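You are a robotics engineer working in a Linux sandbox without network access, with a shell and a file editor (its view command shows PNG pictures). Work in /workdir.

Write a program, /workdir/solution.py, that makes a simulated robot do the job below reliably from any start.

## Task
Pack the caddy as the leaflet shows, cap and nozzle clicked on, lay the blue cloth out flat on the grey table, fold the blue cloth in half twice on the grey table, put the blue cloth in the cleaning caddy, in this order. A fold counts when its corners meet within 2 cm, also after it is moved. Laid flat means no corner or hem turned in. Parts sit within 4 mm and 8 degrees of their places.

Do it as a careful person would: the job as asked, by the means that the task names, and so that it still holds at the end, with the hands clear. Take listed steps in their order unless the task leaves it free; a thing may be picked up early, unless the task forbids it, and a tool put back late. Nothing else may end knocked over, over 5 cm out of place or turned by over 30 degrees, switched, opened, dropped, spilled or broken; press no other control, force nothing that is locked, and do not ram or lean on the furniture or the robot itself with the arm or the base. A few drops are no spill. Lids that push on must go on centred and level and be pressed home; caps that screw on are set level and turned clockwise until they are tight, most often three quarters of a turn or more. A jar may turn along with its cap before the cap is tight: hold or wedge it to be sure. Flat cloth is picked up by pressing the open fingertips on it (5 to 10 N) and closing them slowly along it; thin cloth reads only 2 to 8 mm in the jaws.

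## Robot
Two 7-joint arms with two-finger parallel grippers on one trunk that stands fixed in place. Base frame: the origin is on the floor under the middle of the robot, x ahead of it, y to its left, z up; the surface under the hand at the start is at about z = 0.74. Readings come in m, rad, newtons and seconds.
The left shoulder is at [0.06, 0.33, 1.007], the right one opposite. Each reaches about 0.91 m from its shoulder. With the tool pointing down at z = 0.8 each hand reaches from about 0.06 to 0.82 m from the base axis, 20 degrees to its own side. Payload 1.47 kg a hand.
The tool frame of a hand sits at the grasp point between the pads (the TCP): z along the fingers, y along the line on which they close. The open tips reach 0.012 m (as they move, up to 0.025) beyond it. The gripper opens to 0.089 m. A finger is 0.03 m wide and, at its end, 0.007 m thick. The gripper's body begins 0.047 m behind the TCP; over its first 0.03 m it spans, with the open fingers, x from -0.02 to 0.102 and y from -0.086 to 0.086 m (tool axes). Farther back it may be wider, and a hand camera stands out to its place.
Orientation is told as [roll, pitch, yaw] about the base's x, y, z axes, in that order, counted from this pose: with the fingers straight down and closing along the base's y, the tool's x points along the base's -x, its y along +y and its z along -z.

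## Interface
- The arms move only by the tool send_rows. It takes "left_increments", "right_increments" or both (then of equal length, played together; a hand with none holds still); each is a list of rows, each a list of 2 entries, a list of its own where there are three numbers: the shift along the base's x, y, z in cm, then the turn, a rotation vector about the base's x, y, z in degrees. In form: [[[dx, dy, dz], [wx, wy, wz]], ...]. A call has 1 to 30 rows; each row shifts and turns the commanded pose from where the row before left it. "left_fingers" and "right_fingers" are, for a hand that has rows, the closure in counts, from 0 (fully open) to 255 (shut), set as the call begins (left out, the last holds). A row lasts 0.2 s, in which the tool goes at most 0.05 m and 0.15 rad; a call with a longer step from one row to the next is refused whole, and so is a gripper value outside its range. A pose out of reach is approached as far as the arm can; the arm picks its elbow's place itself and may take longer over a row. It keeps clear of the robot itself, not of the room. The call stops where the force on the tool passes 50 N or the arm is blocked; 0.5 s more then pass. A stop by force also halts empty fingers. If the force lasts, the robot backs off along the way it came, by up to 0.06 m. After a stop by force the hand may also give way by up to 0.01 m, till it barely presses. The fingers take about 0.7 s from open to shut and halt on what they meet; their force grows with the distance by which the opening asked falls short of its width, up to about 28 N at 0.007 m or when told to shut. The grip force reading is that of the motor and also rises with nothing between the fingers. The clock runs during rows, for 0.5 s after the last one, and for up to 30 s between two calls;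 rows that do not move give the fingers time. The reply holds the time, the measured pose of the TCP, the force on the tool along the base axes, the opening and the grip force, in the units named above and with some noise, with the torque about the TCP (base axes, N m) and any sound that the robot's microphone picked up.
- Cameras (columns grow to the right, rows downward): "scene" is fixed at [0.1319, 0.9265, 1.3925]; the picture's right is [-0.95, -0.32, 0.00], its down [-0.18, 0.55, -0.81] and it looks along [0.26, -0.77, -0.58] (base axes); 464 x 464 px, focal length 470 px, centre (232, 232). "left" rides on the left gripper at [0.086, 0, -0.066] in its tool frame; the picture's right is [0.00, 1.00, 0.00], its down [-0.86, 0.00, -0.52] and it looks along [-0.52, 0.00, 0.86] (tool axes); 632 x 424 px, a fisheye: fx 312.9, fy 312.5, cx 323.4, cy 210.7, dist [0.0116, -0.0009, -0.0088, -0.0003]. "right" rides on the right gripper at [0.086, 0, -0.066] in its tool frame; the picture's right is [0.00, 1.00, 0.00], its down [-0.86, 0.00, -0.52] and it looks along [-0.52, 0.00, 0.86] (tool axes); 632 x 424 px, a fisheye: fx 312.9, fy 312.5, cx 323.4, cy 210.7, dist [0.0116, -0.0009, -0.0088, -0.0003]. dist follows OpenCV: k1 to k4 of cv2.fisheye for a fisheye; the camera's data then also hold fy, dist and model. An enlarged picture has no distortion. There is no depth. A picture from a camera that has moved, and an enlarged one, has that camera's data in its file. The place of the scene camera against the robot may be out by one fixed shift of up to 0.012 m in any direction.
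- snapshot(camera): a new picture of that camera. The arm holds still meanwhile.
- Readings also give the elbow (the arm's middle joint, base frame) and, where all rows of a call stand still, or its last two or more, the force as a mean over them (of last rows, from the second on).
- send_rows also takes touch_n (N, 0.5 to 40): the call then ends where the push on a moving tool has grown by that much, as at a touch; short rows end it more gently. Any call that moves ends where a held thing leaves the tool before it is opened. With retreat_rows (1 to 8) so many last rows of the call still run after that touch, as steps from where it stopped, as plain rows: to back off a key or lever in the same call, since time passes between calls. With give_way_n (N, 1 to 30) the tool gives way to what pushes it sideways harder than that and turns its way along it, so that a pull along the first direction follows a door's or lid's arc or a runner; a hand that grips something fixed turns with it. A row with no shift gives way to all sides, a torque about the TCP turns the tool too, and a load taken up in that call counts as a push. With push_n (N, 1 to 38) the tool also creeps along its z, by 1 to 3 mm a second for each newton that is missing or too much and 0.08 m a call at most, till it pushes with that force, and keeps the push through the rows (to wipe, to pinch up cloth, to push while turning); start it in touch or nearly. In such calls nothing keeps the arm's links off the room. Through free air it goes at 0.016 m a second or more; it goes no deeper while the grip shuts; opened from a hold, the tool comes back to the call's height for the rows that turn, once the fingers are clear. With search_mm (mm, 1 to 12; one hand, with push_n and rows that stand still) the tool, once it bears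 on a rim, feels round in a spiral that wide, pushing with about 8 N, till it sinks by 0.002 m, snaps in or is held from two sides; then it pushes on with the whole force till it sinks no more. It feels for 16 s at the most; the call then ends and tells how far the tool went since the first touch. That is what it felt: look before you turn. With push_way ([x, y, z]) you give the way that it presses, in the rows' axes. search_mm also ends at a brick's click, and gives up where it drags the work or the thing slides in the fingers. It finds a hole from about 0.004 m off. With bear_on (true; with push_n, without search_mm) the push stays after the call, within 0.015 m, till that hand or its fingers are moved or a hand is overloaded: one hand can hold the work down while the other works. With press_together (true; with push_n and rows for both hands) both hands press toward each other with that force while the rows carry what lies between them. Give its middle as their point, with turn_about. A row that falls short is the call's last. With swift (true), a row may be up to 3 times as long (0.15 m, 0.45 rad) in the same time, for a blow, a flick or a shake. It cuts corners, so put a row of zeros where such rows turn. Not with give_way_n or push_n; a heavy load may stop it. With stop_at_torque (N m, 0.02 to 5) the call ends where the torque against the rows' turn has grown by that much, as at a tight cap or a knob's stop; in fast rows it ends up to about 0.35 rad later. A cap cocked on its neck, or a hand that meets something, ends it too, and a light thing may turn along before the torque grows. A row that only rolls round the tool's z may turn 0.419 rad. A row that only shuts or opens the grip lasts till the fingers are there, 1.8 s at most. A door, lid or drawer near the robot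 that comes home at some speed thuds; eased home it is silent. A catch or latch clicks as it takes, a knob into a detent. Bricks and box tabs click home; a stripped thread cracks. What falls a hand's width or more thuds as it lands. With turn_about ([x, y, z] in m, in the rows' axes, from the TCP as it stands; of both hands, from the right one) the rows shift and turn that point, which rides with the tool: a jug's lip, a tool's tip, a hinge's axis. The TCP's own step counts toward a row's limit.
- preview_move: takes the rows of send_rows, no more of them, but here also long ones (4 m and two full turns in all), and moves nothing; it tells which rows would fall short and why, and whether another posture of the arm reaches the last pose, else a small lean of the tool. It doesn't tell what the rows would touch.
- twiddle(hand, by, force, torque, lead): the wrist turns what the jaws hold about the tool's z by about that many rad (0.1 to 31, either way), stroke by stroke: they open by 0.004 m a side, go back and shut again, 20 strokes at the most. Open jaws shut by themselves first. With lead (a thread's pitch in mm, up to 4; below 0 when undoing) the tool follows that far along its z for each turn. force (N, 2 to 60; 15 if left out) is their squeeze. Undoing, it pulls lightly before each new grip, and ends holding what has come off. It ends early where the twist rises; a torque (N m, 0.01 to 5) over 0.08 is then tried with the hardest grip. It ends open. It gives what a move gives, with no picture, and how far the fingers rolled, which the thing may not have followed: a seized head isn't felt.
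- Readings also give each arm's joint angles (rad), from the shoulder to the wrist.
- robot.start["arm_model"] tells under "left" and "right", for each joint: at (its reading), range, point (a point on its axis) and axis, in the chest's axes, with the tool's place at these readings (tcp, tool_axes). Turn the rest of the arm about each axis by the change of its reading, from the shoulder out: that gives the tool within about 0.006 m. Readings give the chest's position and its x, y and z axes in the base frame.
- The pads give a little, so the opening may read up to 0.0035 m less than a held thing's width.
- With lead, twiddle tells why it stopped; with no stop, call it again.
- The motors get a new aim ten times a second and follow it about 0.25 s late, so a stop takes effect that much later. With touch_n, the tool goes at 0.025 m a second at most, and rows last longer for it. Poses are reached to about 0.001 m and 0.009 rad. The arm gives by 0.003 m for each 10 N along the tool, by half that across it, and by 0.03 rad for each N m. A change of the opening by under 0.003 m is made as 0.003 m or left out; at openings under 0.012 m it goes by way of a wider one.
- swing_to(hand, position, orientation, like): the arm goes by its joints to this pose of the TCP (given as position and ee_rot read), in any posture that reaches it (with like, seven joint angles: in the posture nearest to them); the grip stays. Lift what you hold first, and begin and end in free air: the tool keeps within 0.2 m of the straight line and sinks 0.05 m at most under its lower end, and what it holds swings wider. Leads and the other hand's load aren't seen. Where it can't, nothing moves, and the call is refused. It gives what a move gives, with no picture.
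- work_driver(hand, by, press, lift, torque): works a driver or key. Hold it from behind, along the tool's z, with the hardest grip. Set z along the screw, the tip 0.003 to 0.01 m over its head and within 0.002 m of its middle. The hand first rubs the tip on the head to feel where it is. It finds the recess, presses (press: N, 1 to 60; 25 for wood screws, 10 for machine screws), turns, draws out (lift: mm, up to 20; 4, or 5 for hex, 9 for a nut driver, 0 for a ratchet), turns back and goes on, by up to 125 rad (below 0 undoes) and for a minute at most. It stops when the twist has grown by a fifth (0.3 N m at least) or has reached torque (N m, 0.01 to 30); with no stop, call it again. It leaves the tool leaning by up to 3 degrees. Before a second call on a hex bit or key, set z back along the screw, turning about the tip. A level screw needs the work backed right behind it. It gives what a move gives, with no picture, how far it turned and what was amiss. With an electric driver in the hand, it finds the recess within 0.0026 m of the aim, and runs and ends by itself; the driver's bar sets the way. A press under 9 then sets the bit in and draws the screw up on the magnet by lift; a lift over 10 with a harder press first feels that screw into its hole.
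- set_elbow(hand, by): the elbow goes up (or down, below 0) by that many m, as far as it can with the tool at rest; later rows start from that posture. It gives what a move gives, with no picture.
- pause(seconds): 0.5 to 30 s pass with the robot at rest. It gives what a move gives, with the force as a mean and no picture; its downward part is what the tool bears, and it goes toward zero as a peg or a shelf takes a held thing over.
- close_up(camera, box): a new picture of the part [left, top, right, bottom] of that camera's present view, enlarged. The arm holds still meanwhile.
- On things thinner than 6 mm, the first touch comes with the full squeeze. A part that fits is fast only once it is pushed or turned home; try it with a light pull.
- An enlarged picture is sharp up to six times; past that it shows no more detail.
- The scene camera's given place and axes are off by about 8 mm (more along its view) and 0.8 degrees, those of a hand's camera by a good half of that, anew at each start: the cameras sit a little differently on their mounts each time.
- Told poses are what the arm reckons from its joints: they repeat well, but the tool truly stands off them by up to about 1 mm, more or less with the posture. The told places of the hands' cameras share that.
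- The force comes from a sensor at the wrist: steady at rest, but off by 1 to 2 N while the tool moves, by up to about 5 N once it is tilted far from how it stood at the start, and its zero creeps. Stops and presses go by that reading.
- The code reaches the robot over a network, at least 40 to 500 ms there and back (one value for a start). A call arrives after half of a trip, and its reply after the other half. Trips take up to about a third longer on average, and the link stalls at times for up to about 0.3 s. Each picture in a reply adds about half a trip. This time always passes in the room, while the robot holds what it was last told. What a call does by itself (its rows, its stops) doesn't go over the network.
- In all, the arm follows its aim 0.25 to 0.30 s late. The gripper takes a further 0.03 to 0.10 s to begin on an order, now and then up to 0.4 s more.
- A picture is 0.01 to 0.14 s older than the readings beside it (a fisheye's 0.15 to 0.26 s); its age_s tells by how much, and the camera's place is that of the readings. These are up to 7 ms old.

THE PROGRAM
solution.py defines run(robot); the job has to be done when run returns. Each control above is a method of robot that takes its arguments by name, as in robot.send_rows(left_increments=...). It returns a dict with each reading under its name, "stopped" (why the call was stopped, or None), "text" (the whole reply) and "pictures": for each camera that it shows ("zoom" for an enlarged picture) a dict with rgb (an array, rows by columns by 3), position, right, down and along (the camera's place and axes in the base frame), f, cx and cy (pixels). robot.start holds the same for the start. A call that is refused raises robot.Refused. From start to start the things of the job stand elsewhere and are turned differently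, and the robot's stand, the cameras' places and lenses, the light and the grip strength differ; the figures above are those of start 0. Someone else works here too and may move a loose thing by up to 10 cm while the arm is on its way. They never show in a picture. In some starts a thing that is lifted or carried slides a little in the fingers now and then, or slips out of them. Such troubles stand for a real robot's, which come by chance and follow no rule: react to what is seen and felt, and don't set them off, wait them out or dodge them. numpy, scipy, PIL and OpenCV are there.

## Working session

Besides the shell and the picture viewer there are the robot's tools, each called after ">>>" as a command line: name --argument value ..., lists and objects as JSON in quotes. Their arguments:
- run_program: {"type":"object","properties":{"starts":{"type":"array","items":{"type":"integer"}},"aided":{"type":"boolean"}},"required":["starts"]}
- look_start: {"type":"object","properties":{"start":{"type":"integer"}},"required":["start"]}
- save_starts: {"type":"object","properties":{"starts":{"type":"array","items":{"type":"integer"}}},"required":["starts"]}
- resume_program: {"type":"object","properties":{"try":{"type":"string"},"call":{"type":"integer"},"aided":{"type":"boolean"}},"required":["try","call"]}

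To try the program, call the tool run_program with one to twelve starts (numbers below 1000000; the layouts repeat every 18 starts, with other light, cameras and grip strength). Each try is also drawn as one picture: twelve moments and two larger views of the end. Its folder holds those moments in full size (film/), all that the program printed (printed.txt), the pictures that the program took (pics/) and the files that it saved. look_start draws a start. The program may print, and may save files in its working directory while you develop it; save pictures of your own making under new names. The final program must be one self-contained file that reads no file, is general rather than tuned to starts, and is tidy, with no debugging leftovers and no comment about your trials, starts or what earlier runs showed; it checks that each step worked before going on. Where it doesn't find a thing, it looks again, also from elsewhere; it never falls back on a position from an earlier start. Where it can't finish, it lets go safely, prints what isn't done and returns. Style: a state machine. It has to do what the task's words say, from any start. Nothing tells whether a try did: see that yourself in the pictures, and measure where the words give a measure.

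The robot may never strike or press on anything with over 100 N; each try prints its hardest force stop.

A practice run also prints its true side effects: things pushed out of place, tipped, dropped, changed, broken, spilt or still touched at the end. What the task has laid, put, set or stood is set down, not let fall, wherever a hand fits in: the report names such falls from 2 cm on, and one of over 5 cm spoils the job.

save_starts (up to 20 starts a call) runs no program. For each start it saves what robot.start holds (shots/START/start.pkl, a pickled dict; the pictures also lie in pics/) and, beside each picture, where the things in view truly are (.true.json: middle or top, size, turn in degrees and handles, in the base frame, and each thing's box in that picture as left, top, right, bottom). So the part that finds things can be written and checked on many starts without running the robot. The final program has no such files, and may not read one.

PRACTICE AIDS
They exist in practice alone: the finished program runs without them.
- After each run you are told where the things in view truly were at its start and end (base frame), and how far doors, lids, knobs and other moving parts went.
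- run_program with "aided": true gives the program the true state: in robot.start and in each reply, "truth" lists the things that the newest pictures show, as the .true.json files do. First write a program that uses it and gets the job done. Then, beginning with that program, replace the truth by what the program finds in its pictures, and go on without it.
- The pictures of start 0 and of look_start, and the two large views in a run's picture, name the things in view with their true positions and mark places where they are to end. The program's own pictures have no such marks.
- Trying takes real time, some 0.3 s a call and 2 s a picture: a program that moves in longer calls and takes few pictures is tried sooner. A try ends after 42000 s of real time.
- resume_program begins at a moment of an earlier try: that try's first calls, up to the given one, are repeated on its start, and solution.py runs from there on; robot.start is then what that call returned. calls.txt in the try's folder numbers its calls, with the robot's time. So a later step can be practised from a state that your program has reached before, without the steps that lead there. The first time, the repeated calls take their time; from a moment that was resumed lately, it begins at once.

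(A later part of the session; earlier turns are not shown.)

>>> run_program --starts '[131,113,117,135,69,114,138,136,139,141,40,51]' --aided true

```text
start 131: the program ran to its end; ended at 245 s after 109 calls; force stops 0; side effects: none; picture: runs/061_start131/film.png
truly, at the start (base frame, m): cleaning caddy middle [0.417, -0.348, 0.755], turned 25.0 degrees; screen spray middle [0.561, 0.254, 0.758], turned -175.0 degrees; keyboard brush middle [0.393, 0.349, 0.802], turned -86.0 degrees; air blower middle [0.533, 0.464, 0.766], turned -2.0 degrees; spray cap middle [0.336, 0.379, 0.773], turned 66.0 degrees; blower nozzle middle [0.205, 0.307, 0.746], turned -29.0 degrees; blue cloth middle [0.45, 0.09, 0.759], its own corners [[0.491, 0.197, 0.741], [0.421, 0.1, 0.741], [0.368, -0.042, 0.741], [0.555, 0.11, 0.742]], 26% lying open; grey table top [0.595, 0.015, 0.74], turned 90.0 degrees; cleaning caddy top [0.432, -0.381, 0.745], turned 25.0 degrees; parts board middle [0.393, 0.349, 0.753], turned -86.0 degrees
truly, at the end (base frame, m): cleaning caddy middle [0.417, -0.347, 0.755], turned 24.0 degrees; screen spray middle [0.292, -0.275, 0.798], turned 105.0 degrees; keyboard brush middle [0.369, -0.239, 0.802], turned -116.0 degrees; air blower middle [0.447, -0.205, 0.792], turned 122.0 degrees; spray cap middle [0.292, -0.275, 0.843], turned 16.0 degrees; blower nozzle middle [0.447, -0.205, 0.853], turned -165.0 degrees; blue cloth middle [0.45, 0.09, 0.759], its own corners [[0.491, 0.197, 0.741], [0.421, 0.1, 0.741], [0.368, -0.042, 0.741], [0.555, 0.11, 0.742]], 26% lying open; grey table top [0.595, 0.015, 0.74], turned 90.0 degrees; cleaning caddy top [0.432, -0.38, 0.745], turned 24.0 degrees; blue plug middle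 [0.482, -0.779, 0.746], turned 0.0 degrees; blue plug middle [0.534, -0.787, 0.746], turned 0.0 degrees; caddy leaflet middle [0.865, 0.031, 0.873], turned -93.0 degrees; teal t-shirt middle [0.813, -0.385, 0.776], its own corners (two of the hem, then the upper outer ends) [[0.734, -0.39, 0.745], [0.806, -0.382, 0.745], [0.862, -0.484, 0.745], [0.758, -0.309, 0.745]], the middle of its top edge [0.897, -0.408, 0.749], 20% lying open; returns basket middle [0.81, -0.395, 0.76], turned -90.0 degrees
truly, parts that move: cardboard file low outer wall turns from 90 (shut) to 0 (open) degrees: 0 at the start, 0 to 0 on the way, 0 at the end; cardboard file low wall top turns from 90 (shut) to 0 (open) degrees: -0 at the start, -0 to -0 on the way, -0 at the end; cardboard file low inner wall turns from 90 (shut) to 0 (open) degrees: -0 at the start, -0 to -0 on the way, -0 at the end
5 packed 0 done t=244 open 0.26 top 65 C [[491, 197, 1], [421, 100, 1], [368, -42,

start 113: the program ran to its end; ended at 247 s after 109 calls; force stops 0; side effects: none; picture: runs/061_start113/film.png
truly, at the start (base frame, m): cleaning caddy middle [0.417, -0.348, 0.755], turned 25.0 degrees; screen spray middle [0.561, 0.254, 0.758], turned -175.0 degrees; keyboard brush middle [0.393, 0.349, 0.802], turned -86.0 degrees; air blower middle [0.533, 0.464, 0.766], turned -2.0 degrees; spray cap middle [0.336, 0.379, 0.773], turned 66.0 degrees; blower nozzle middle [0.205, 0.307, 0.746], turned -29.0 degrees; blue cloth middle [0.45, 0.09, 0.759], its own corners [[0.491, 0.197, 0.741], [0.421, 0.1, 0.741], [0.368, -0.042, 0.741], [0.555, 0.11, 0.742]], 26% lying open; grey table top [0.595, 0.015, 0.74], turned 90.0 degrees; cleaning caddy top [0.432, -0.381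, 0.745], turned 25.0 degrees; parts board middle [0.393, 0.349, 0.753], turned -86.0 degrees; teal t-shirt middle [0.813, -0.385, 0.776], its own corners (two of the hem, then the upper outer ends) [[0.734, -0.39, 0.745], [0.806, -0.382, 0.745], [0.862, -0.484, 0.745], [0.758, -0.309, 0.745]], the middle of its top edge [0.897, -0.408, 0.749], 20% lying open; returns basket middle [0.81, -0.395, 0.76], turned -90.0 degrees
truly, at the end (base frame, m): cleaning caddy middle [0.417, -0.348, 0.755], turned 25.0 degrees; screen spray middle [0.291, -0.277, 0.798], turned 104.0 degrees; keyboard brush middle [0.367, -0.241, 0.802], turned -116.0 degrees; air blower middle [0.445, -0.206, 0.792], turned 119.0 degrees; spray cap middle [0.291, -0.277, 0.843], turned 20.0 degrees; blower nozzle middle [0.445, -0.206, 0.853], turned -166.0 degrees; blue cloth middle [0.45, 0.09, 0.759], its own corners [[0.491, 0.197, 0.741], [0.421, 0.1, 0.741], [0.368, -0.042, 0.741], [0.555, 0.11, 0.742]], 26% lying open; grey table top [0.595, 0.015, 0.74], turned 90.0 degrees; cleaning caddy top [0.432, -0.381, 0.745], turned 25.0 degrees; blue plug middle [0.482, -0.779, 0.746], turned 0.0 degrees; blue plug middle [0.534, -0.787, 0.746], turned 0.0 degrees; caddy leaflet middle [0.865, 0.031, 0.873], turned -93.0 degrees; teal t-shirt middle [0.813, -0.385, 0.776], its own corners (two of the hem, then the upper outer ends) [[0.734, -0.39, 0.745], [0.806, -0.382, 0.745], [0.862, -0.484, 0.745], [0.758, -0.309, 0.745]], the middle of its top edge [0.897, -0.408, 0.749], 20% lying open; returns basket middle [0.81, -0.395, 0.76], turned -90.0 degrees
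truly, parts that move: cardboard file low inner wall turns from 90 (shut) to 0 (open) degrees: -0 at the start, -0 to -0 on the way, -0 at the end
5 packed 0 done t=247 open 0.26 top 65 C [[491, 197, 1], [421, 100, 1], [368, -42,

start 117: the program ran to its end; ended at 271 s after 114 calls; force stops 0; side effects: none; picture: runs/061_start117/film.png
truly, at the start (base frame, m): cleaning caddy middle [0.485, -0.422, 0.755], turned 75.0 degrees; screen spray middle [0.331, 0.294, 0.811], turned 116.0 degrees; keyboard brush middle [0.457, 0.334, 0.802], turned -73.0 degrees; air blower middle [0.541, 0.243, 0.766], turned 60.0 degrees; spray cap middle [0.413, 0.25, 0.754], turned -163.0 degrees; blower nozzle middle [0.553, 0.427, 0.754], turned 178.0 degrees; blue cloth middle [0.418, 0.067, 0.762], its own corners [[0.452, 0.169, 0.741], [0.358, 0.083, 0.741], [0.358, -0.044, 0.741], [0.514, 0.126, 0.742]], 25% lying open; grey table top [0.595, -0.035, 0.74], turned 90.0 degrees; cleaning caddy top [0.52, -0.432, 0.745], turned 75.0 degrees; parts board middle [0.457, 0.334, 0.753], turned -73.0 degrees
truly, at the end (base frame, m): cleaning caddy middle [0.487, -0.423, 0.755], turned 75.0 degrees; screen spray middle [0.351, -0.474, 0.798], turned 25.0 degrees; keyboard brush middle [0.374, -0.392, 0.802], turned -89.0 degrees; air blower middle [0.396, -0.31, 0.792], turned 59.0 degrees; spray cap middle [0.351, -0.474, 0.843], turned -78.0 degrees; blower nozzle middle [0.396, -0.311, 0.853], turned 107.0 degrees; blue cloth middle [0.418, 0.067, 0.762], its own corners [[0.452, 0.169, 0.741], [0.358, 0.083, 0.741], [0.358, -0.044, 0.741], [0.514, 0.126, 0.742]], 25% lying open; grey table top [0.595, -0.035, 0.74], turned 90.0 degrees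; cleaning caddy top [0.522, -0.432, 0.745], turned 75.0 degrees; blue plug middle [0.482, -0.829, 0.746], turned 0.0 degrees; teal t-shirt middle [0.813, -0.435, 0.776], its own corners (two of the hem, then the upper outer ends) [[0.734, -0.44, 0.745], [0.806, -0.432, 0.745], [0.863, -0.534, 0.745], [0.758, -0.359, 0.745]], the middle of its top edge [0.897, -0.458, 0.749], 20% lying open
truly, parts that move: cardboard file low inner wall turns from 90 (shut) to 0 (open) degrees: -0 at the start, -0 to -0 on the way, -0 at the end
5 packed 0 done t=270 open 0.25 top 72 C [[452, 169, 1], [358, 83, 1], [358, -44,

start 135: the program ran to its end; ended at 281 s after 116 calls; force stops 0; side effects: none; picture: runs/061_start135/film.png
truly, at the start (base frame, m): cleaning caddy middle [0.485, -0.423, 0.755], turned 75.0 degrees; screen spray middle [0.331, 0.294, 0.811], turned 116.0 degrees; keyboard brush middle [0.458, 0.334, 0.802], turned -73.0 degrees; air blower middle [0.541, 0.243, 0.766], turned 60.0 degrees; spray cap middle [0.413, 0.25, 0.754], turned -163.0 degrees; blower nozzle middle [0.553, 0.426, 0.754], turned 178.0 degrees; blue cloth middle [0.418, 0.067, 0.762], its own corners [[0.452, 0.168, 0.741], [0.358, 0.083, 0.741], [0.358, -0.044, 0.741], [0.514, 0.126, 0.742]], 25% lying open; grey table top [0.595, -0.035, 0.74], turned 90.0 degrees; cleaning caddy top [0.52, -0.432, 0.745], turned 75.0 degrees; parts board middle [0.458, 0.334, 0.753], turned -73.0 degrees; teal t-shirt middle [0.813, -0.436, 0.776], its own corners (two of the hem, then the upper outer ends) [[0.734, -0.44, 0.745], [0.806, -0.432, 0.745], [0.862, -0.534, 0.745], [0.758, -0.359, 0.745]], the middle of its top edge [0.897, -0.459, 0.749], 20%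 lying open; returns basket middle [0.81, -0.445, 0.76], turned -90.0 degrees; caddy leaflet middle [0.868, -0.049, 0.873], turned -92.0 degrees
truly, at the end (base frame, m): cleaning caddy middle [0.486, -0.423, 0.755], turned 75.0 degrees; screen spray middle [0.35, -0.474, 0.798], turned 26.0 degrees; keyboard brush middle [0.372, -0.393, 0.802], turned -88.0 degrees; air blower middle [0.395, -0.311, 0.792], turned 56.0 degrees; spray cap middle [0.35, -0.474, 0.843], turned -80.0 degrees; blower nozzle middle [0.394, -0.312, 0.854], turned 106.0 degrees; blue cloth middle [0.418, 0.067, 0.762], its own corners [[0.452, 0.168, 0.741], [0.358, 0.083, 0.741], [0.358, -0.044, 0.741], [0.514, 0.126, 0.742]], 25% lying open; grey table top [0.595, -0.035, 0.74], turned 90.0 degrees; cleaning caddy top [0.521, -0.433, 0.745], turned 75.0 degrees; blue plug middle [0.482, -0.83, 0.746], turned 0.0 degrees; teal t-shirt middle [0.813, -0.436, 0.776], its own corners (two of the hem, then the upper outer ends) [[0.734, -0.44, 0.745], [0.806, -0.432, 0.745], [0.862, -0.534, 0.745], [0.758, -0.359, 0.745]], the middle of its top edge [0.897, -0.459, 0.749], 20% lying open
truly, parts that move: cardboard file first side turns from 90 (shut) to 0 (open) degrees: -0 at the start, -0 to -0 on the way, -0 at the end; cardboard file low outer wall turns from 90 (shut) to 0 (open) degrees: 0 at the start, 0 to 0 on the way, 0 at the end; cardboard file second side turns from 90 (shut) to 0 (open) degrees: -0 at the start, -0 to -0 on the way, -0 at the end; cardboard file second side low ear turns from 90 (shut) to 0 (open) degrees: 0 at the start, 0 to 0 on the way, 0 at the end
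5 packed 0 done t=280 open 0.25 top 72 C [[452, 168, 1], [358, 83, 1], [358, -44,

start 69: the program ran to its end; ended at 269 s after 111 calls; force stops 0; side effects: none; picture: runs/061_start69/film.png
truly, at the start (base frame, m): cleaning caddy middle [0.44, -0.427, 0.755], turned -82.0 degrees; screen spray middle [0.369, 0.281, 0.811], turned -76.0 degrees; keyboard brush middle [0.488, 0.251, 0.802], turned -96.0 degrees; air blower middle [0.643, 0.229, 0.805], turned 50.0 degrees; spray cap middle [0.438, 0.325, 0.754], turned 174.0 degrees; blower nozzle middle [0.42, 0.223, 0.764], turned -133.0 degrees; blue cloth middle [0.462, 0.008, 0.76], its own corners [[0.506, 0.095, 0.741], [0.416, 0.042, 0.741], [0.382, -0.106, 0.741], [0.585, 0.013, 0.744]], 27% lying open; grey table top [0.595, -0.085, 0.74], turned 90.0 degrees; cleaning caddy top [0.404, -0.432, 0.745], turned -82.0 degrees; parts board middle [0.488, 0.251, 0.753], turned -96.0 degrees
truly, at the end (base frame, m): cleaning caddy middle [0.44, -0.427, 0.755], turned -82.0 degrees; screen spray middle [0.545, -0.326, 0.798], turned -136.0 degrees; keyboard brush middle [0.557, -0.41, 0.802], turned -144.0 degrees; air blower middle [0.568, -0.495, 0.792], turned 35.0 degrees; spray cap middle [0.545, -0.326, 0.843], turned 75.0 degrees; blower nozzle middle [0.568, -0.495, 0.853], turned -103.0 degrees; blue cloth middle [0.462, 0.008, 0.76], its own corners [[0.506, 0.095, 0.741], [0.416, 0.042, 0.741], [0.382, -0.106, 0.741], [0.585, 0.013, 0.744]], 27% lying open; grey table top [0.595, -0.085, 0.74], turned 90.0 degrees; cleaning caddy top [0.404, -0.433, 0.745], turned -82.0 degrees; teal t-shirt middle [0.813, -0.485, 0.776], its own corners (two of the hem,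 then the upper outer ends) [[0.734, -0.49, 0.745], [0.806, -0.482, 0.745], [0.863, -0.584, 0.745], [0.758, -0.409, 0.745]], the middle of its top edge [0.897, -0.508, 0.749], 20% lying open; returns basket middle [0.81, -0.495, 0.76], turned -90.0 degrees
truly, parts that move: cardboard file low inner wall turns from 90 (shut) to 0 (open) degrees: -0 at the start, -0 to -0 on the way, -0 at the end
5 packed 0 done t=268 open 0.27 top 72 C [[506, 95, 1], [416, 42, 1], [382, -106,

start 114: the program ran to its end; ended at 179 s after 75 calls; force stops 0; side effects: none; picture: runs/061_start114/film.png
truly, at the start (base frame, m): cleaning caddy middle [0.459, -0.435, 0.755], turned -161.0 degrees; screen spray middle [0.577, 0.344, 0.811], turned 51.0 degrees; keyboard brush middle [0.483, 0.288, 0.802], turned -76.0 degrees; air blower middle [0.633, 0.223, 0.766], turned -168.0 degrees; spray cap middle [0.352, 0.328, 0.754], turned -169.0 degrees; blower nozzle middle [0.532, 0.311, 0.764], turned 124.0 degrees; blue cloth middle [0.413, -0.066, 0.761], its own corners [[0.434, 0.034, 0.741], [0.351, -0.059, 0.741], [0.374, -0.185, 0.741], [0.496, -0.016, 0.741]], 25% lying open; grey table top [0.595, -0.085, 0.74], turned 90.0 degrees; cleaning caddy top [0.447, -0.401, 0.745], turned -161.0 degrees; parts board middle [0.483, 0.288, 0.753], turned -76.0 degrees
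truly, at the end (base frame, m): cleaning caddy middle [0.459, -0.436, 0.755], turned -161.0 degrees; screen spray middle [0.579, -0.52, 0.798], turned -41.0 degrees; keyboard brush middle [0.717, -0.195, 0.751], turned -37.0 degrees; air blower middle [0.633, 0.223, 0.766], turned -168.0 degrees; spray cap middle [0.352, 0.328, 0.754], turned -169.0 degrees; blower nozzle middle [0.532, 0.311, 0.764], turned 124.0 degrees; blue cloth middle [0.413, -0.066, 0.761], its own corners [[0.434, 0.034, 0.741], [0.351, -0.059, 0.741], [0.374, -0.185, 0.741], [0.496, -0.016, 0.741]], 25% lying open; grey table top [0.595, -0.085, 0.74], turned 90.0 degrees; cleaning caddy top [0.447, -0.402, 0.745], turned -161.0 degrees; parts board middle [0.483, 0.288, 0.753], turned -76.0 degrees
truly, parts that move: cardboard file low outer wall turns from 90 (shut) to 0 (open) degrees: 0 at the start, 0 to 0 on the way, 0 at the end; cardboard file low wall top turns from 90 (shut) to 0 (open) degrees: -0 at the start, -0 to -0 on the way, -0 at the end; cardboard file first side low ear turns from 90 (shut) to 0 (open) degrees: 0 at the start, 0 to 0 on the way, 0 at the end; cardboard file first side turns from 90 (shut) to 0 (open) degrees: -0 at the start, -0 to -0 on the way, -0 at the end
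RIGID LIMIT brush
1 packed 0 done t=178 open 0.25 top 70 C [[434, 34, 1], [351, -59, 1], [374, -185,

start 138: the program ran to its end; ended at 355 s after 157 calls; force stops 0; side effects: none; picture: runs/061_start138/film.png
truly, at the start (base frame, m): cleaning caddy middle [0.446, -0.427, 0.755], turned 46.0 degrees; screen spray middle [0.567, 0.428, 0.759], turned 169.0 degrees; keyboard brush middle [0.512, 0.303, 0.802], turned -100.0 degrees; air blower middle [0.731, 0.195, 0.766], turned 20.0 degrees; spray cap middle [0.648, 0.318, 0.773], turned -69.0 degrees; blower nozzle middle [0.424, 0.266, 0.746], turned -140.0 degrees; blue cloth middle [0.493, -0.031, 0.763], its own corners [[0.51, 0.071, 0.741], [0.452, -0.034, 0.741], [0.469, -0.177, 0.741], [0.566, 0.043, 0.747]], 26% lying open; grey table top [0.595, -0.085, 0.74], turned 90.0 degrees; cleaning caddy top [0.472, -0.452, 0.745], turned 46.0 degrees; parts board middle [0.512, 0.303, 0.753], turned -100.0 degrees
truly, at the end (base frame, m): cleaning caddy middle [0.446, -0.427, 0.755], turned 47.0 degrees; screen spray middle [0.302, -0.409, 0.798], turned -39.0 degrees; keyboard brush middle [0.36, -0.347, 0.802], turned -146.0 degrees; air blower middle [0.419, -0.285, 0.792], turned -81.0 degrees; spray cap middle [0.302, -0.409, 0.843], turned -112.0 degrees; blower nozzle middle [0.419, -0.283, 0.853], turned 57.0 degrees; blue cloth middle [0.493, -0.031, 0.763], its own corners [[0.51, 0.071, 0.741], [0.452, -0.034, 0.741], [0.469, -0.177, 0.741], [0.566, 0.043, 0.747]], 26% lying open; grey table top [0.595, -0.085, 0.74], turned 90.0 degrees; cleaning caddy top [0.472, -0.452, 0.745], turned 47.0 degrees; caddy leaflet middle [0.843, -0.08, 0.873], turned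 -97.0 degrees
truly, parts that move: cardboard file low inner wall turns from 90 (shut) to 0 (open) degrees: -0 at the start, -0 to -0 on the way, -0 at the end; cardboard file low wall top turns from 90 (shut) to 0 (open) degrees: -0 at the start, -0 to -0 on the way, -0 at the end; cardboard file low outer wall turns from 90 (shut) to 0 (open) degrees: 0 at the start, 0 to 0 on the way, 0 at the end; cardboard file first side low ear turns from 90 (shut) to 0 (open) degrees: 0 at the start, 0 to 0 on the way, 0 at the end
5 packed 0 done t=355 open 0.26 top 78 C [[510, 71, 1], [452, -34, 1], [469, -177,

start 136: the program ran to its end; ended at 398 s after 179 calls; force stops 0; side effects: none; picture: runs/061_start136/film.png
truly, at the start (base frame, m): cleaning caddy middle [0.448, -0.497, 0.755], turned 4.0 degrees; screen spray middle [0.3, 0.389, 0.758], turned -108.0 degrees; keyboard brush middle [0.518, 0.302, 0.802], turned -108.0 degrees; air blower middle [0.626, 0.145, 0.766], turned 155.0 degrees; spray cap middle [0.469, 0.416, 0.755], turned 111.0 degrees; blower nozzle middle [0.536, 0.235, 0.746], turned 39.0 degrees; blue cloth middle [0.441, 0.042, 0.761], its own corners [[0.474, 0.15, 0.741], [0.4, 0.071, 0.741], [0.377, -0.086, 0.741], [0.559, 0.046, 0.745]], 24% lying open; grey table top [0.595, -0.085, 0.74], turned 90.0 degrees; cleaning caddy top [0.45, -0.533, 0.745], turned 4.0 degrees; parts board middle [0.518, 0.302, 0.753], turned -108.0 degrees
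truly, at the end (base frame, m): cleaning caddy middle [0.448, -0.498, 0.755], turned 4.0 degrees; screen spray middle [0.356, -0.385, 0.798], turned 65.0 degrees; keyboard brush middle [0.441, -0.379, 0.802], turned 117.0 degrees; air blower middle [0.526, -0.375, 0.792], turned -31.0 degrees; spray cap middle [0.356, -0.385, 0.843], turned 55.0 degrees; blower nozzle middle [0.526, -0.375, 0.853], turned 27.0 degrees; blue cloth middle [0.441, 0.042, 0.761], its own corners [[0.474, 0.15, 0.741], [0.4, 0.071, 0.741], [0.377, -0.086, 0.741], [0.559, 0.046, 0.745]], 24% lying open; grey table top [0.595, -0.085, 0.74], turned 90.0 degrees; cleaning caddy top [0.45, -0.534, 0.745], turned 4.0 degrees; teal t-shirt middle [0.813, -0.485, 0.776], its own corners (two of the hem, then the upper outer ends) [[0.734, -0.49, 0.745], [0.806, -0.482, 0.745], [0.863, -0.584, 0.745], [0.758, -0.409, 0.745]], the middle of its top edge [0.897, -0.508, 0.749], 20% lying open; returns basket middle [0.81, -0.495, 0.76], turned -90.0 degrees; caddy leaflet middle [0.882, -0.06, 0.873], turned -90.0 degrees
truly, parts that move: cardboard file low inner wall turns from 90 (shut) to 0 (open) degrees: -0 at the start, -0 to -0 on the way, -0 at the end
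5 packed 0 done t=398 open 0.24 top 77 C [[474, 150, 1], [400, 71, 1], [377, -86,

start 139: the program ran to its end; ended at 377 s after 181 calls; force stops 0; side effects: none; picture: runs/061_start139/film.png
truly, at the start (base frame, m): cleaning caddy middle [0.453, -0.347, 0.755], turned 119.0 degrees; screen spray middle [0.361, 0.147, 0.759], turned 4.0 degrees; keyboard brush middle [0.382, 0.275, 0.802], turned -84.0 degrees; air blower middle [0.533, 0.298, 0.805], turned -96.0 degrees; spray cap middle [0.455, 0.306, 0.773], turned -95.0 degrees; blower nozzle middle [0.348, 0.271, 0.764], turned 99.0 degrees; blue cloth middle [0.391, -0.057, 0.763], its own corners [[0.403, 0.054, 0.741], [0.338, -0.037, 0.741], [0.352, -0.171, 0.741], [0.481, 0.006, 0.741]], 23% lying open; grey table top [0.595, -0.085, 0.74], turned 90.0 degrees; cleaning caddy top [0.484, -0.329, 0.745], turned 119.0 degrees; parts board middle [0.382, 0.275, 0.753], turned -84.0 degrees
truly, at the end (base frame, m): cleaning caddy middle [0.453, -0.347, 0.755], turned 119.0 degrees; screen spray middle [0.39, -0.479, 0.798], turned 176.0 degrees; keyboard brush middle [0.35, -0.405, 0.802], turned -74.0 degrees; air blower middle [0.308, -0.33, 0.792], turned -141.0 degrees; spray cap middle [0.39, -0.479, 0.843], turned -143.0 degrees; blower nozzle middle [0.308, -0.33, 0.853], turned 12.0 degrees; blue cloth middle [0.391, -0.057, 0.763], its own corners [[0.403, 0.054, 0.741], [0.338, -0.037, 0.741], [0.352, -0.171, 0.741], [0.481, 0.006, 0.741]], 23% lying open; grey table top [0.595, -0.085, 0.74], turned 90.0 degrees; cleaning caddy top [0.484, -0.33, 0.745], turned 119.0 degrees
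5 packed 0 done t=377 open 0.23 top 77 C [[403, 54, 1], [338, -37, 1], [352, -171,

start 141: the program ran to its end; ended at 286 s after 131 calls; force stops 0; side effects: none; picture: runs/061_start141/film.png
truly, at the start (base frame, m): cleaning caddy middle [0.44, -0.427, 0.755], turned -82.0 degrees; screen spray middle [0.369, 0.281, 0.811], turned -76.0 degrees; keyboard brush middle [0.488, 0.251, 0.802], turned -96.0 degrees; air blower middle [0.643, 0.229, 0.805], turned 50.0 degrees; spray cap middle [0.438, 0.325, 0.754], turned 174.0 degrees; blower nozzle middle [0.42, 0.223, 0.764], turned -133.0 degrees; blue cloth middle [0.462, 0.008, 0.76], its own corners [[0.506, 0.095, 0.741], [0.416, 0.042, 0.741], [0.382, -0.106, 0.741], [0.585, 0.013, 0.744]], 27% lying open; grey table top [0.595, -0.085, 0.74], turned 90.0 degrees; cleaning caddy top [0.404, -0.432, 0.745], turned -82.0 degrees; parts board middle [0.488, 0.251, 0.753], turned -96.0 degrees
truly, at the end (base frame, m): cleaning caddy middle [0.44, -0.427, 0.755], turned -82.0 degrees; screen spray middle [0.545, -0.326, 0.798], turned -137.0 degrees; keyboard brush middle [0.556, -0.411, 0.802], turned -126.0 degrees; air blower middle [0.568, -0.495, 0.792], turned 51.0 degrees; spray cap middle [0.545, -0.326, 0.843], turned 75.0 degrees; blower nozzle middle [0.568, -0.495, 0.853], turned -104.0 degrees; blue cloth middle [0.462, 0.008, 0.76], its own corners [[0.506, 0.095, 0.741], [0.416, 0.042, 0.741], [0.382, -0.106, 0.741], [0.585, 0.013, 0.744]], 27% lying open; grey table top [0.595, -0.085, 0.74], turned 90.0 degrees; cleaning caddy top [0.404, -0.432, 0.745], turned -82.0 degrees; teal t-shirt middle [0.813, -0.485, 0.776], its own corners (two of the hem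, then the upper outer ends) [[0.734, -0.49, 0.745], [0.806, -0.482, 0.745], [0.863, -0.584, 0.745], [0.758, -0.409, 0.745]], the middle of its top edge [0.897, -0.508, 0.749], 20% lying open; returns basket middle [0.81, -0.495, 0.76], turned -90.0 degrees; green plug middle [0.632, -0.885, 0.746], turned 0.0 degrees
5 packed 0 done t=286 open 0.27 top 72 C [[506, 95, 1], [416, 42, 1], [382, -106,

start 40: the program ran to its end; ended at 488 s after 215 calls; force stops 0; side effects: none; picture: runs/061_start40/film.png
truly, at the start (base frame, m): cleaning caddy middle [0.435, -0.289, 0.755], turned 151.0 degrees; screen spray middle [0.458, 0.396, 0.811], turned -94.0 degrees; keyboard brush middle [0.396, 0.401, 0.802], turned -94.0 degrees; air blower middle [0.52, 0.287, 0.766], turned 3.0 degrees; spray cap middle [0.224, 0.464, 0.754], turned -156.0 degrees; blower nozzle middle [0.409, 0.352, 0.746], turned -78.0 degrees; blue cloth middle [0.41, 0.029, 0.763], its own corners [[0.447, 0.132, 0.741], [0.374, 0.061, 0.741], [0.345, -0.113, 0.741], [0.52, 0.069, 0.742]], 26% lying open; grey table top [0.595, 0.015, 0.74], turned 90.0 degrees; cleaning caddy top [0.452, -0.257, 0.745], turned 151.0 degrees; parts board middle [0.396, 0.401, 0.753], turned -94.0 degrees
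truly, at the end (base frame, m): cleaning caddy middle [0.435, -0.288, 0.755], turned 151.0 degrees; screen spray middle [0.454, -0.432, 0.798], turned -170.0 degrees; keyboard brush middle [0.378, -0.392, 0.802], turned -94.0 degrees; air blower middle [0.303, -0.351, 0.792], turned 31.0 degrees; spray cap middle [0.454, -0.432, 0.843], turned 8.0 degrees; blower nozzle middle [0.543, 0.163, 0.746], turned -139.0 degrees; blue cloth middle [0.41, 0.029, 0.763], its own corners [[0.447, 0.132, 0.741], [0.374, 0.061, 0.741], [0.345, -0.113, 0.741], [0.52, 0.069, 0.742]], 25% lying open; grey table top [0.595, 0.015, 0.74], turned 90.0 degrees; cleaning caddy top [0.452, -0.257, 0.745], turned 151.0 degrees; caddy leaflet middle [0.852, 0.034, 0.873], turned -94.0 degrees; parts board middle [0.399, 0.424, 0.753], turned -96.0 degrees
RIGID LIMIT nozzle
4 packed 0 done t=488 open 0.25 top 73 C [[447, 132, 1], [374, 61, 1], [345, -113,

start 51: the program ran to its end; ended at 256 s after 113 calls; force stops 0; side effects: none; picture: runs/061_start51/film.png
truly, at the start (base frame, m): cleaning caddy middle [0.44, -0.427, 0.755], turned -82.0 degrees; screen spray middle [0.369, 0.281, 0.811], turned -76.0 degrees; keyboard brush middle [0.488, 0.251, 0.802], turned -96.0 degrees; air blower middle [0.643, 0.229, 0.805], turned 50.0 degrees; spray cap middle [0.438, 0.325, 0.754], turned 174.0 degrees; blower nozzle middle [0.42, 0.223, 0.764], turned -133.0 degrees; blue cloth middle [0.462, 0.008, 0.76], its own corners [[0.506, 0.095, 0.741], [0.416, 0.042, 0.741], [0.382, -0.106, 0.741], [0.585, 0.013, 0.744]], 27% lying open; grey table top [0.595, -0.085, 0.74], turned 90.0 degrees; cleaning caddy top [0.404, -0.432, 0.745], turned -82.0 degrees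; parts board middle [0.488, 0.251, 0.753], turned -96.0 degrees
truly, at the end (base frame, m): cleaning caddy middle [0.443, -0.423, 0.755], turned -81.0 degrees; screen spray middle [0.547, -0.321, 0.798], turned -136.0 degrees; keyboard brush middle [0.56, -0.404, 0.802], turned -145.0 degrees; air blower middle [0.573, -0.489, 0.792], turned 52.0 degrees; spray cap middle [0.547, -0.321, 0.843], turned 73.0 degrees; blower nozzle middle [0.573, -0.489, 0.853], turned -101.0 degrees; blue cloth middle [0.462, 0.008, 0.76], its own corners [[0.506, 0.095, 0.741], [0.416, 0.042, 0.741], [0.382, -0.106, 0.741], [0.585, 0.013, 0.744]], 27% lying open; grey table top [0.595, -0.085, 0.74], turned 90.0 degrees; cleaning caddy top [0.407, -0.428, 0.745], turned -81.0 degrees; teal t-shirt middle [0.813, -0.485, 0.776], its own corners (two of the hem, then the upper outer ends) [[0.734, -0.49, 0.745], [0.806, -0.482, 0.745], [0.863, -0.584, 0.745], [0.758, -0.409, 0.745]], the middle of its top edge [0.897, -0.508, 0.749], 20% lying open; returns basket middle [0.81, -0.495, 0.76], turned -90.0 degrees
truly, parts that move: cardboard file first side turns from 90 (shut) to 0 (open) degrees: -0 at the start, -0 to -0 on the way, -0 at the end; cardboard file low outer wall turns from 90 (shut) to 0 (open) degrees: 0 at the start, 0 to 0 on the way, 0 at the end; cardboard file second side turns from 90 (shut) to 0 (open) degrees: -0 at the start, -0 to -0 on the way, -0 at the end; cardboard file second side low ear turns from 90 (shut) to 0 (open) degrees: 0 at the start, 0 to 0 on the way, 0 at the end; cardboard file low inner wall turns from 90 (shut) to 0 (open) degrees: -0 at the start, -0 to -0 on the way, -0 at the end
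5 packed 0 done t=256 open 0.27 top 72 C [[506, 95, 1], [416, 42, 1], [382, -106,
```

```bash
cd /workdir; for s in 131 113 117 135 69 138 136 139 141 51 40; do echo "== $s"; awk '/SEAT_PART nozzle/{f=1} f' runs/061_start$s/log.txt | grep -E "down|STEM|press|SEAT_PART|PRESS_HOME|FIND_SEAT" | cut -c1-110 | awk '{printf "%s | ", $0} END{print ""}' | sed -e 's/  */ /g' -e 's/F \[[^]]*\]//g' | cut -c1-700; done
```

```text
== 131
#98 t=228.0 real=336 SEAT_PART nozzle | l [ 0.4805 -0.1453 0.9249] gap 14.7 | down 11.9  | down 10.4  | STEM True off [ 1. 0. 68.] tilt 2 | press 37 {} z 0.8456  gap 15.3 True [0.449, -0.208, 0.85] | press 2 {} z 0.8480  gap 14.7 True [0.448, -0.206, 0.853] | press 2 {} z 0.8486  gap 14.7 True [0.448, -0.205, 0.853] | 
== 113
#98 t=230.5 real=341 SEAT_PART nozzle | l [ 0.4792 -0.1477 0.925 ] gap 14.8 | down 10.2  | down 7.6  | STEM True off [ 0. 1. 68.] tilt 1 | press 37 {} z 0.8464  gap 14.8 True [0.448, -0.209, 0.852] | press 2 {} z 0.8478  gap 14.8 True [0.446, -0.208, 0.853] | press 2 {} z 0.8481  gap 14.8 True [0.446, -0.207, 0.853] | 
== 117
#101 t=236.3 real=359 SEAT_PART nozzle | l [ 0.4264 -0.2532 0.9257] gap 14.9 | down 11.4  | down 9.6  | STEM True off [ 0. 0. 69.] tilt 1 | press 37 {} z 0.8489  gap 14.9 False [0.393, -0.316, 0.856] | press 2 {} z 0.8495  gap 14.9 False [0.392, -0.314, 0.856] | press 36 {'search_mm': 5} z 0.8516  gap 14.9 False [0.395, -0.309, 0.858] | press 37 {} z 0.8440  gap 14.9 False [0.397, -0.311, 0.853] | press 2 {} z 0.8430  gap 14.9 True [0.396, -0.309, 0.852] | 
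== 135
#101 t=241.9 real=361 SEAT_PART nozzle | l [ 0.4261 -0.2522 0.9259] gap 14.8 | down 9.2  | down 11.0  | down 9.0  | STEM True off [ 0. 1. 68.] tilt 1 | press 37 {} z 0.8500  gap 14.8 False [0.393, -0.316, 0.857] | press 2 {} z 0.8503  gap 14.8 False [0.391, -0.314, 0.856] | press 36 {'search_mm': 5} z 0.8519  gap 14.8 False [0.394, -0.31, 0.858] | press 37 {} z 0.8447  gap 14.8 False [0.395, -0.312, 0.853] | press 2 {} z 0.8441  gap 14.8 True [0.395, -0.309, 0.852] | 
== 69
#98 t=248.1 real=356 SEAT_PART nozzle | r [ 0.5325 -0.5548 0.9259] gap 14.5 | down 11.5  | down 14.0  | down 11.5  | STEM True off [ 0. 1. 68.] tilt 3 | press 37 {} z 0.8511  gap 14.7 True [0.572, -0.496, 0.853] | press 2 {} z 0.8460  gap 14.5 True [0.569, -0.495, 0.853] | press 2 {} z 0.8462  gap 14.5 True [0.569, -0.494, 0.853] | 
== 138
#135 t=324.8 real=456 SEAT_PART nozzle | r [ 0.4359 -0.2188 0.9258] gap 14.4 | down 11.5  | down 12.5  | down 12.3  | down 12.7  | down 12.3  | down 12.3  | down 12.6  | down 10.9  | STEM True off [ 0. 0. 69.] tilt 2 | press 37 {} z 0.8461  gap 14.4 True [0.42, -0.284, 0.853] | press 2 {} z 0.8464  gap 14.4 True [0.418, -0.284, 0.854] | 
== 136
#164 t=379.1 real=571 SEAT_PART nozzle | r [ 0.5747 -0.3263 0.9232] gap 14.4 | down 11.6  | down 11.6  | down 13.1  | down 11.7  | STEM True off [ 0. 0. 68.] tilt 2 | press 37 {} z 0.8455  gap 14.4 True [0.527, -0.375, 0.852] | press 2 {} z 0.8463  gap 14.4 True [0.526, -0.375, 0.853] | press 2 {} z 0.8467  gap 14.4 True [0.526, -0.375, 0.853] | 
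== 139
#169 t=363.2 real=571 SEAT_PART nozzle | r [ 0.3679 -0.2956 0.9235] gap 14.8 | down 12.9  | down 14.3  | down 12.4  | STEM True off [-2. 0. 69.] tilt 4 | press 37 {} z 0.8473  gap 14.4 True [0.309, -0.33, 0.853] | press 2 {} z 0.8477  gap 14.4 True [0.307, -0.33, 0.853] | 
== 141
#117 t=269.9 real=435 SEAT_PART nozzle | r [ 0.533 -0.5534 0.9261] gap 14.7 | down 11.0  | down 13.1  | down 12.0  | STEM True off [ 0. -2. 69.] tilt 4 | press 37 {} z 0.8454  gap 14.4 True [0.57, -0.495, 0.851] | press 2 {} z 0.8474  gap 14.4 True [0.569, -0.494, 0.853] | press 2 {} z 0.8478  gap 14.4 True [0.568, -0.495, 0.853] | 
== 51
#100 t=239.5 real=376 SEAT_PART nozzle | r [ 0.5392 -0.5479 0.9255] gap 14.4 | down 11.9  | down 14.7  | down 12.1  | STEM True off [ 2. 3. 68.] tilt 10 | press 37 {} z 0.8481  gap 14.4 True [0.575, -0.49, 0.852] | press 2 {} z 0.8491  gap 14.9 True [0.574, -0.489, 0.853] | press 2 {} z 0.8496  gap 14.9 True [0.575, -0.489, 0.853] | 
== 40
#159 t=380.7 real=529 SEAT_PART nozzle | r [ 0.3207 -0.2852 0.9272] gap 14.5 | down 12.9  | down 13.0  | down 12.9  | down 13.2  | down 13.0  | down 13.1  | down 13.0  | STEM False off [ 1. -8. 71.] tilt 2 | #174 t=399.6 real=560 FIND_SEAT nozzle | r [ 0.3093 -0.3298 0.8787] gap 14.5 | #180 t=414.6 real=586 SEAT_PART nozzle | r [ 0.3206 -0.2865 0.9249] gap 14.5 | down 13.2  | down 13.3  | down 13.4  | down 13.3  | down 13.6  | down 13.1  | down 13.3  | STEM False off [ 1. -7. 70.] tilt 2 | #195 t=433.6 real=616 FIND_SEAT nozzle | r [ 0.3086 -0.3297 0.879 ] gap 14.5 | down 3.7  | 
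```

```bash
cd /workdir && awk '/brush \|/{f=1} f' runs/061_start114/log.txt | cut -c1-230 | head -70
```

```text
#41 t=83.8 real=135 FIND_PART brush | r [ 0.5798 -0.5217  0.9003] gap 88.9
      slab wood True [0.4829 0.2877 0.758 ] 104 1.00
      parts nozzle s0.47 [0.5395 0.3115 0.7809] t0.0 ERR[ 7.5  0.5 16.9] T100 | brush s0.48 [0.4829 0.2877 0.802 ] t0.0 ERR[-0.1 -0.3  0. ] T0 | blower s0.87 [0.6339 0.2232 0.766 ] t82.6 ERR[ 0.9  0.2 -0. ] T83 | cap s0.85 [0.3521
#43 t=87.5 real=143 REACH_FOR_PART brush | r [ 0.5798 -0.5217  0.9003] gap 88.9
      plan right g38/54 0.61: az89 ln38 c0.13 o36 > az44 ln38 c0.13 o36 FINAL
      see brush s0.73 [0.4852 0.2875 0.802 ] t0.0 ERR[ 2.2 -0.5  0. ] T0
      plan right g38/54 0.55: az89 ln38 c0.13 o36 > az44 ln38 c0.13 o36 FINAL
#46 t=100.6 real=158 GRASP_PART brush | r [0.4827 0.239  0.8619] gap 88.9
#49 t=107.1 real=165 CARRY_PART brush | r [0.4847 0.2794 0.8105] gap 16.7
   #50 send_rows STOP stopped in row 16 (right hand): the held thing left the tool; the commanded pose is now the measured one
      NOT ARRIVED right [185.4 332.   12.4] q [-0.41   0.403  0.473  1.796  0.339  0.853 -1.403] want [-0.8221  0.1317  0.0001  2.1577  0.7903  1.0445 -2.0862]
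#50 t=111.1 real=171 PART_DROPPED brush | r [ 0.6507 -0.2505  0.9182] gap 0.0
#50 t=111.1 real=171 FIND_PART brush | r [ 0.6507 -0.2505  0.9182] gap 0.0
      slab tan True [ 0.4606 -0.4369  0.769 ] 199 0.98
      parts nozzle s0.65 [0.2277 0.663  0.7459] t100.0 ERR[-304.3  352.   -18.1] T100 | brush s0.50 [ 0.6626 -0.1299  0.7504] t88.0 ERR[ 1.6 -2.9 -0.6] T88 | blower s0.87 [0.6383 0.2199 0.766 ] t82.6 ERR[ 5.3 -3.1 -0. ] T83 | cap 
#52 t=114.6 real=181 REACH_FOR_PART brush | r [ 0.5401 -0.1497  1.0586] gap 88.9
      plan right g88/60 1.46: az59 ln0 c0.33 o36 > az75 ln88 c0.74 o36 FINAL
      see brush s0.74 [ 0.6624 -0.1281  0.7504] t88.0 ERR[ 1.4 -1.1 -0.6] T88
      plan right g88/60 1.35: az61 ln0 c0.33 o36 > az75 ln88 c0.74 o36 FINAL
#54 t=122.0 real=191 GRASP_PART brush | r [ 0.6645 -0.1275  0.8325] gap 88.9
#57 t=128.0 real=197 CARRY_PART brush | r [ 0.6647 -0.1252  0.7681] gap 16.7
   #58 send_rows STOP stopped in row 7 (right hand): the held thing left the tool; the commanded pose is now the measured one
   #58 send_rows TEXT heard: thud, thud
      NOT ARRIVED right [190.7 429.6  50.4] q [-0.133  0.635  0.473  1.363 -0.274  1.244 -0.754] want [-0.7545  0.3848  0.      1.838   0.3435  1.1142 -2.246 ]
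#58 t=129.9 real=200 PART_DROPPED brush | r [ 0.6669 -0.204   0.915 ] gap 0.0
#58 t=129.9 real=200 FIND_PART brush | r [ 0.6669 -0.204   0.915 ] gap 0.0
      slab tan True [ 0.4606 -0.4364  0.769 ] 199 0.98
      parts nozzle s0.66 [0.2281 0.6645 0.7459] t100.0 ERR[-303.9  353.5  -18.1] T100 | brush s0.48 [ 0.6878 -0.1349  0.7504] t88.0 ERR[ 3.8 -1.9 -0.6] T88 | blower s0.87 [0.638  0.2239 0.766 ] t82.6 ERR[ 5.   0.9 -0. ] T83 | cap 
#60 t=133.4 real=209 REACH_FOR_PART brush | r [ 0.5404 -0.1501  1.0591] gap 88.9
      plan right g88/60 1.46: az59 ln0 c0.33 o36 > az75 ln88 c0.74 o36 FINAL
      see brush s0.74 [ 0.686  -0.1343  0.7504] t88.0 ERR[ 2.  -1.3 -0.6] T88
      plan right g88/60 1.60: az55 ln0 c0.60 o36 > az75 ln88 c0.74 o36 FINAL
#62 t=140.8 real=219 GRASP_PART brush | r [ 0.6893 -0.1321  0.8332] gap 88.9
#65 t=146.8 real=224 CARRY_PART brush | r [ 0.6878 -0.1316  0.768 ] gap 16.7
   #66 send_rows STOP stopped in row 10 (right hand): the held thing left the tool; the commanded pose is now the measured one
   #66 send_rows TEXT heard: thud
      NOT ARRIVED right [203.4 346.5  56.6] q [-0.232  0.653  0.419  1.3   -0.204  1.297 -0.901] want [-0.7538  0.3835  0.      1.8398  0.3438  1.1134 -2.2456]
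#66 t=149.3 real=227 PART_DROPPED brush | r [ 0.6796 -0.2866  0.9212] gap 0.0
#66 t=149.3 real=227 FIND_PART brush | r [ 0.6796 -0.2866  0.9212] gap 0.0
      slab tan True [ 0.4609 -0.4369  0.769 ] 199 0.98
      parts nozzle s0.64 [0.2275 0.6616 0.7459] t100.0 ERR[-304.5  350.6  -18.1] T100 | brush s0.48 [0.4832 0.286  0.802 ] t0.0 ERR[-233.8  481.    51. ] T88 | blower s0.87 [0.6383 0.2187 0.766 ] t82.6 ERR[ 5.3 -4.3 -0. ] T83 | ca
#68 t=152.8 real=235 REACH_FOR_PART brush | r [ 0.5403 -0.1498  1.0593] gap 88.9
      plan right g38/54 0.68: az104 ln38 c0.13 o36 > az59 ln38 c0.13 o36 FINAL
      see None
#71 t=162.1 real=250 FIND_PART brush | r [0.4958 0.2386 0.8623] gap 88.9
      slab wood True [0.483  0.2877 0.758 ] 284 1.00
      parts nozzle s0.46 [0.5399 0.3114 0.7809] t0.0 ERR[ 7.9  0.4 16.9] T100 | brush s0.48 [0.483  0.2877 0.802 ] t0.0 ERR[-234.   482.7   51. ] T88 | blower s0.86 [0.634  0.2232 0.766 ] t82.6 ERR[ 1.   0.2 -0. ] T83 | cap s0.86 
#75 t=178.4 real=267 REACH_FOR_PART brush | r [ 0.2498 -0.6398  1.0209] gap 88.9
GIVEUP dev limit {'reach the spray': 2, 'pick up the spray': 2, 'carry the spray': 2, 'move the spray on': 1, 'seat the spray': 1, 'find the brush': 5, 'reach the brush': 4, 'pick up the brush': 3, 'carry the brush': 3}
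```

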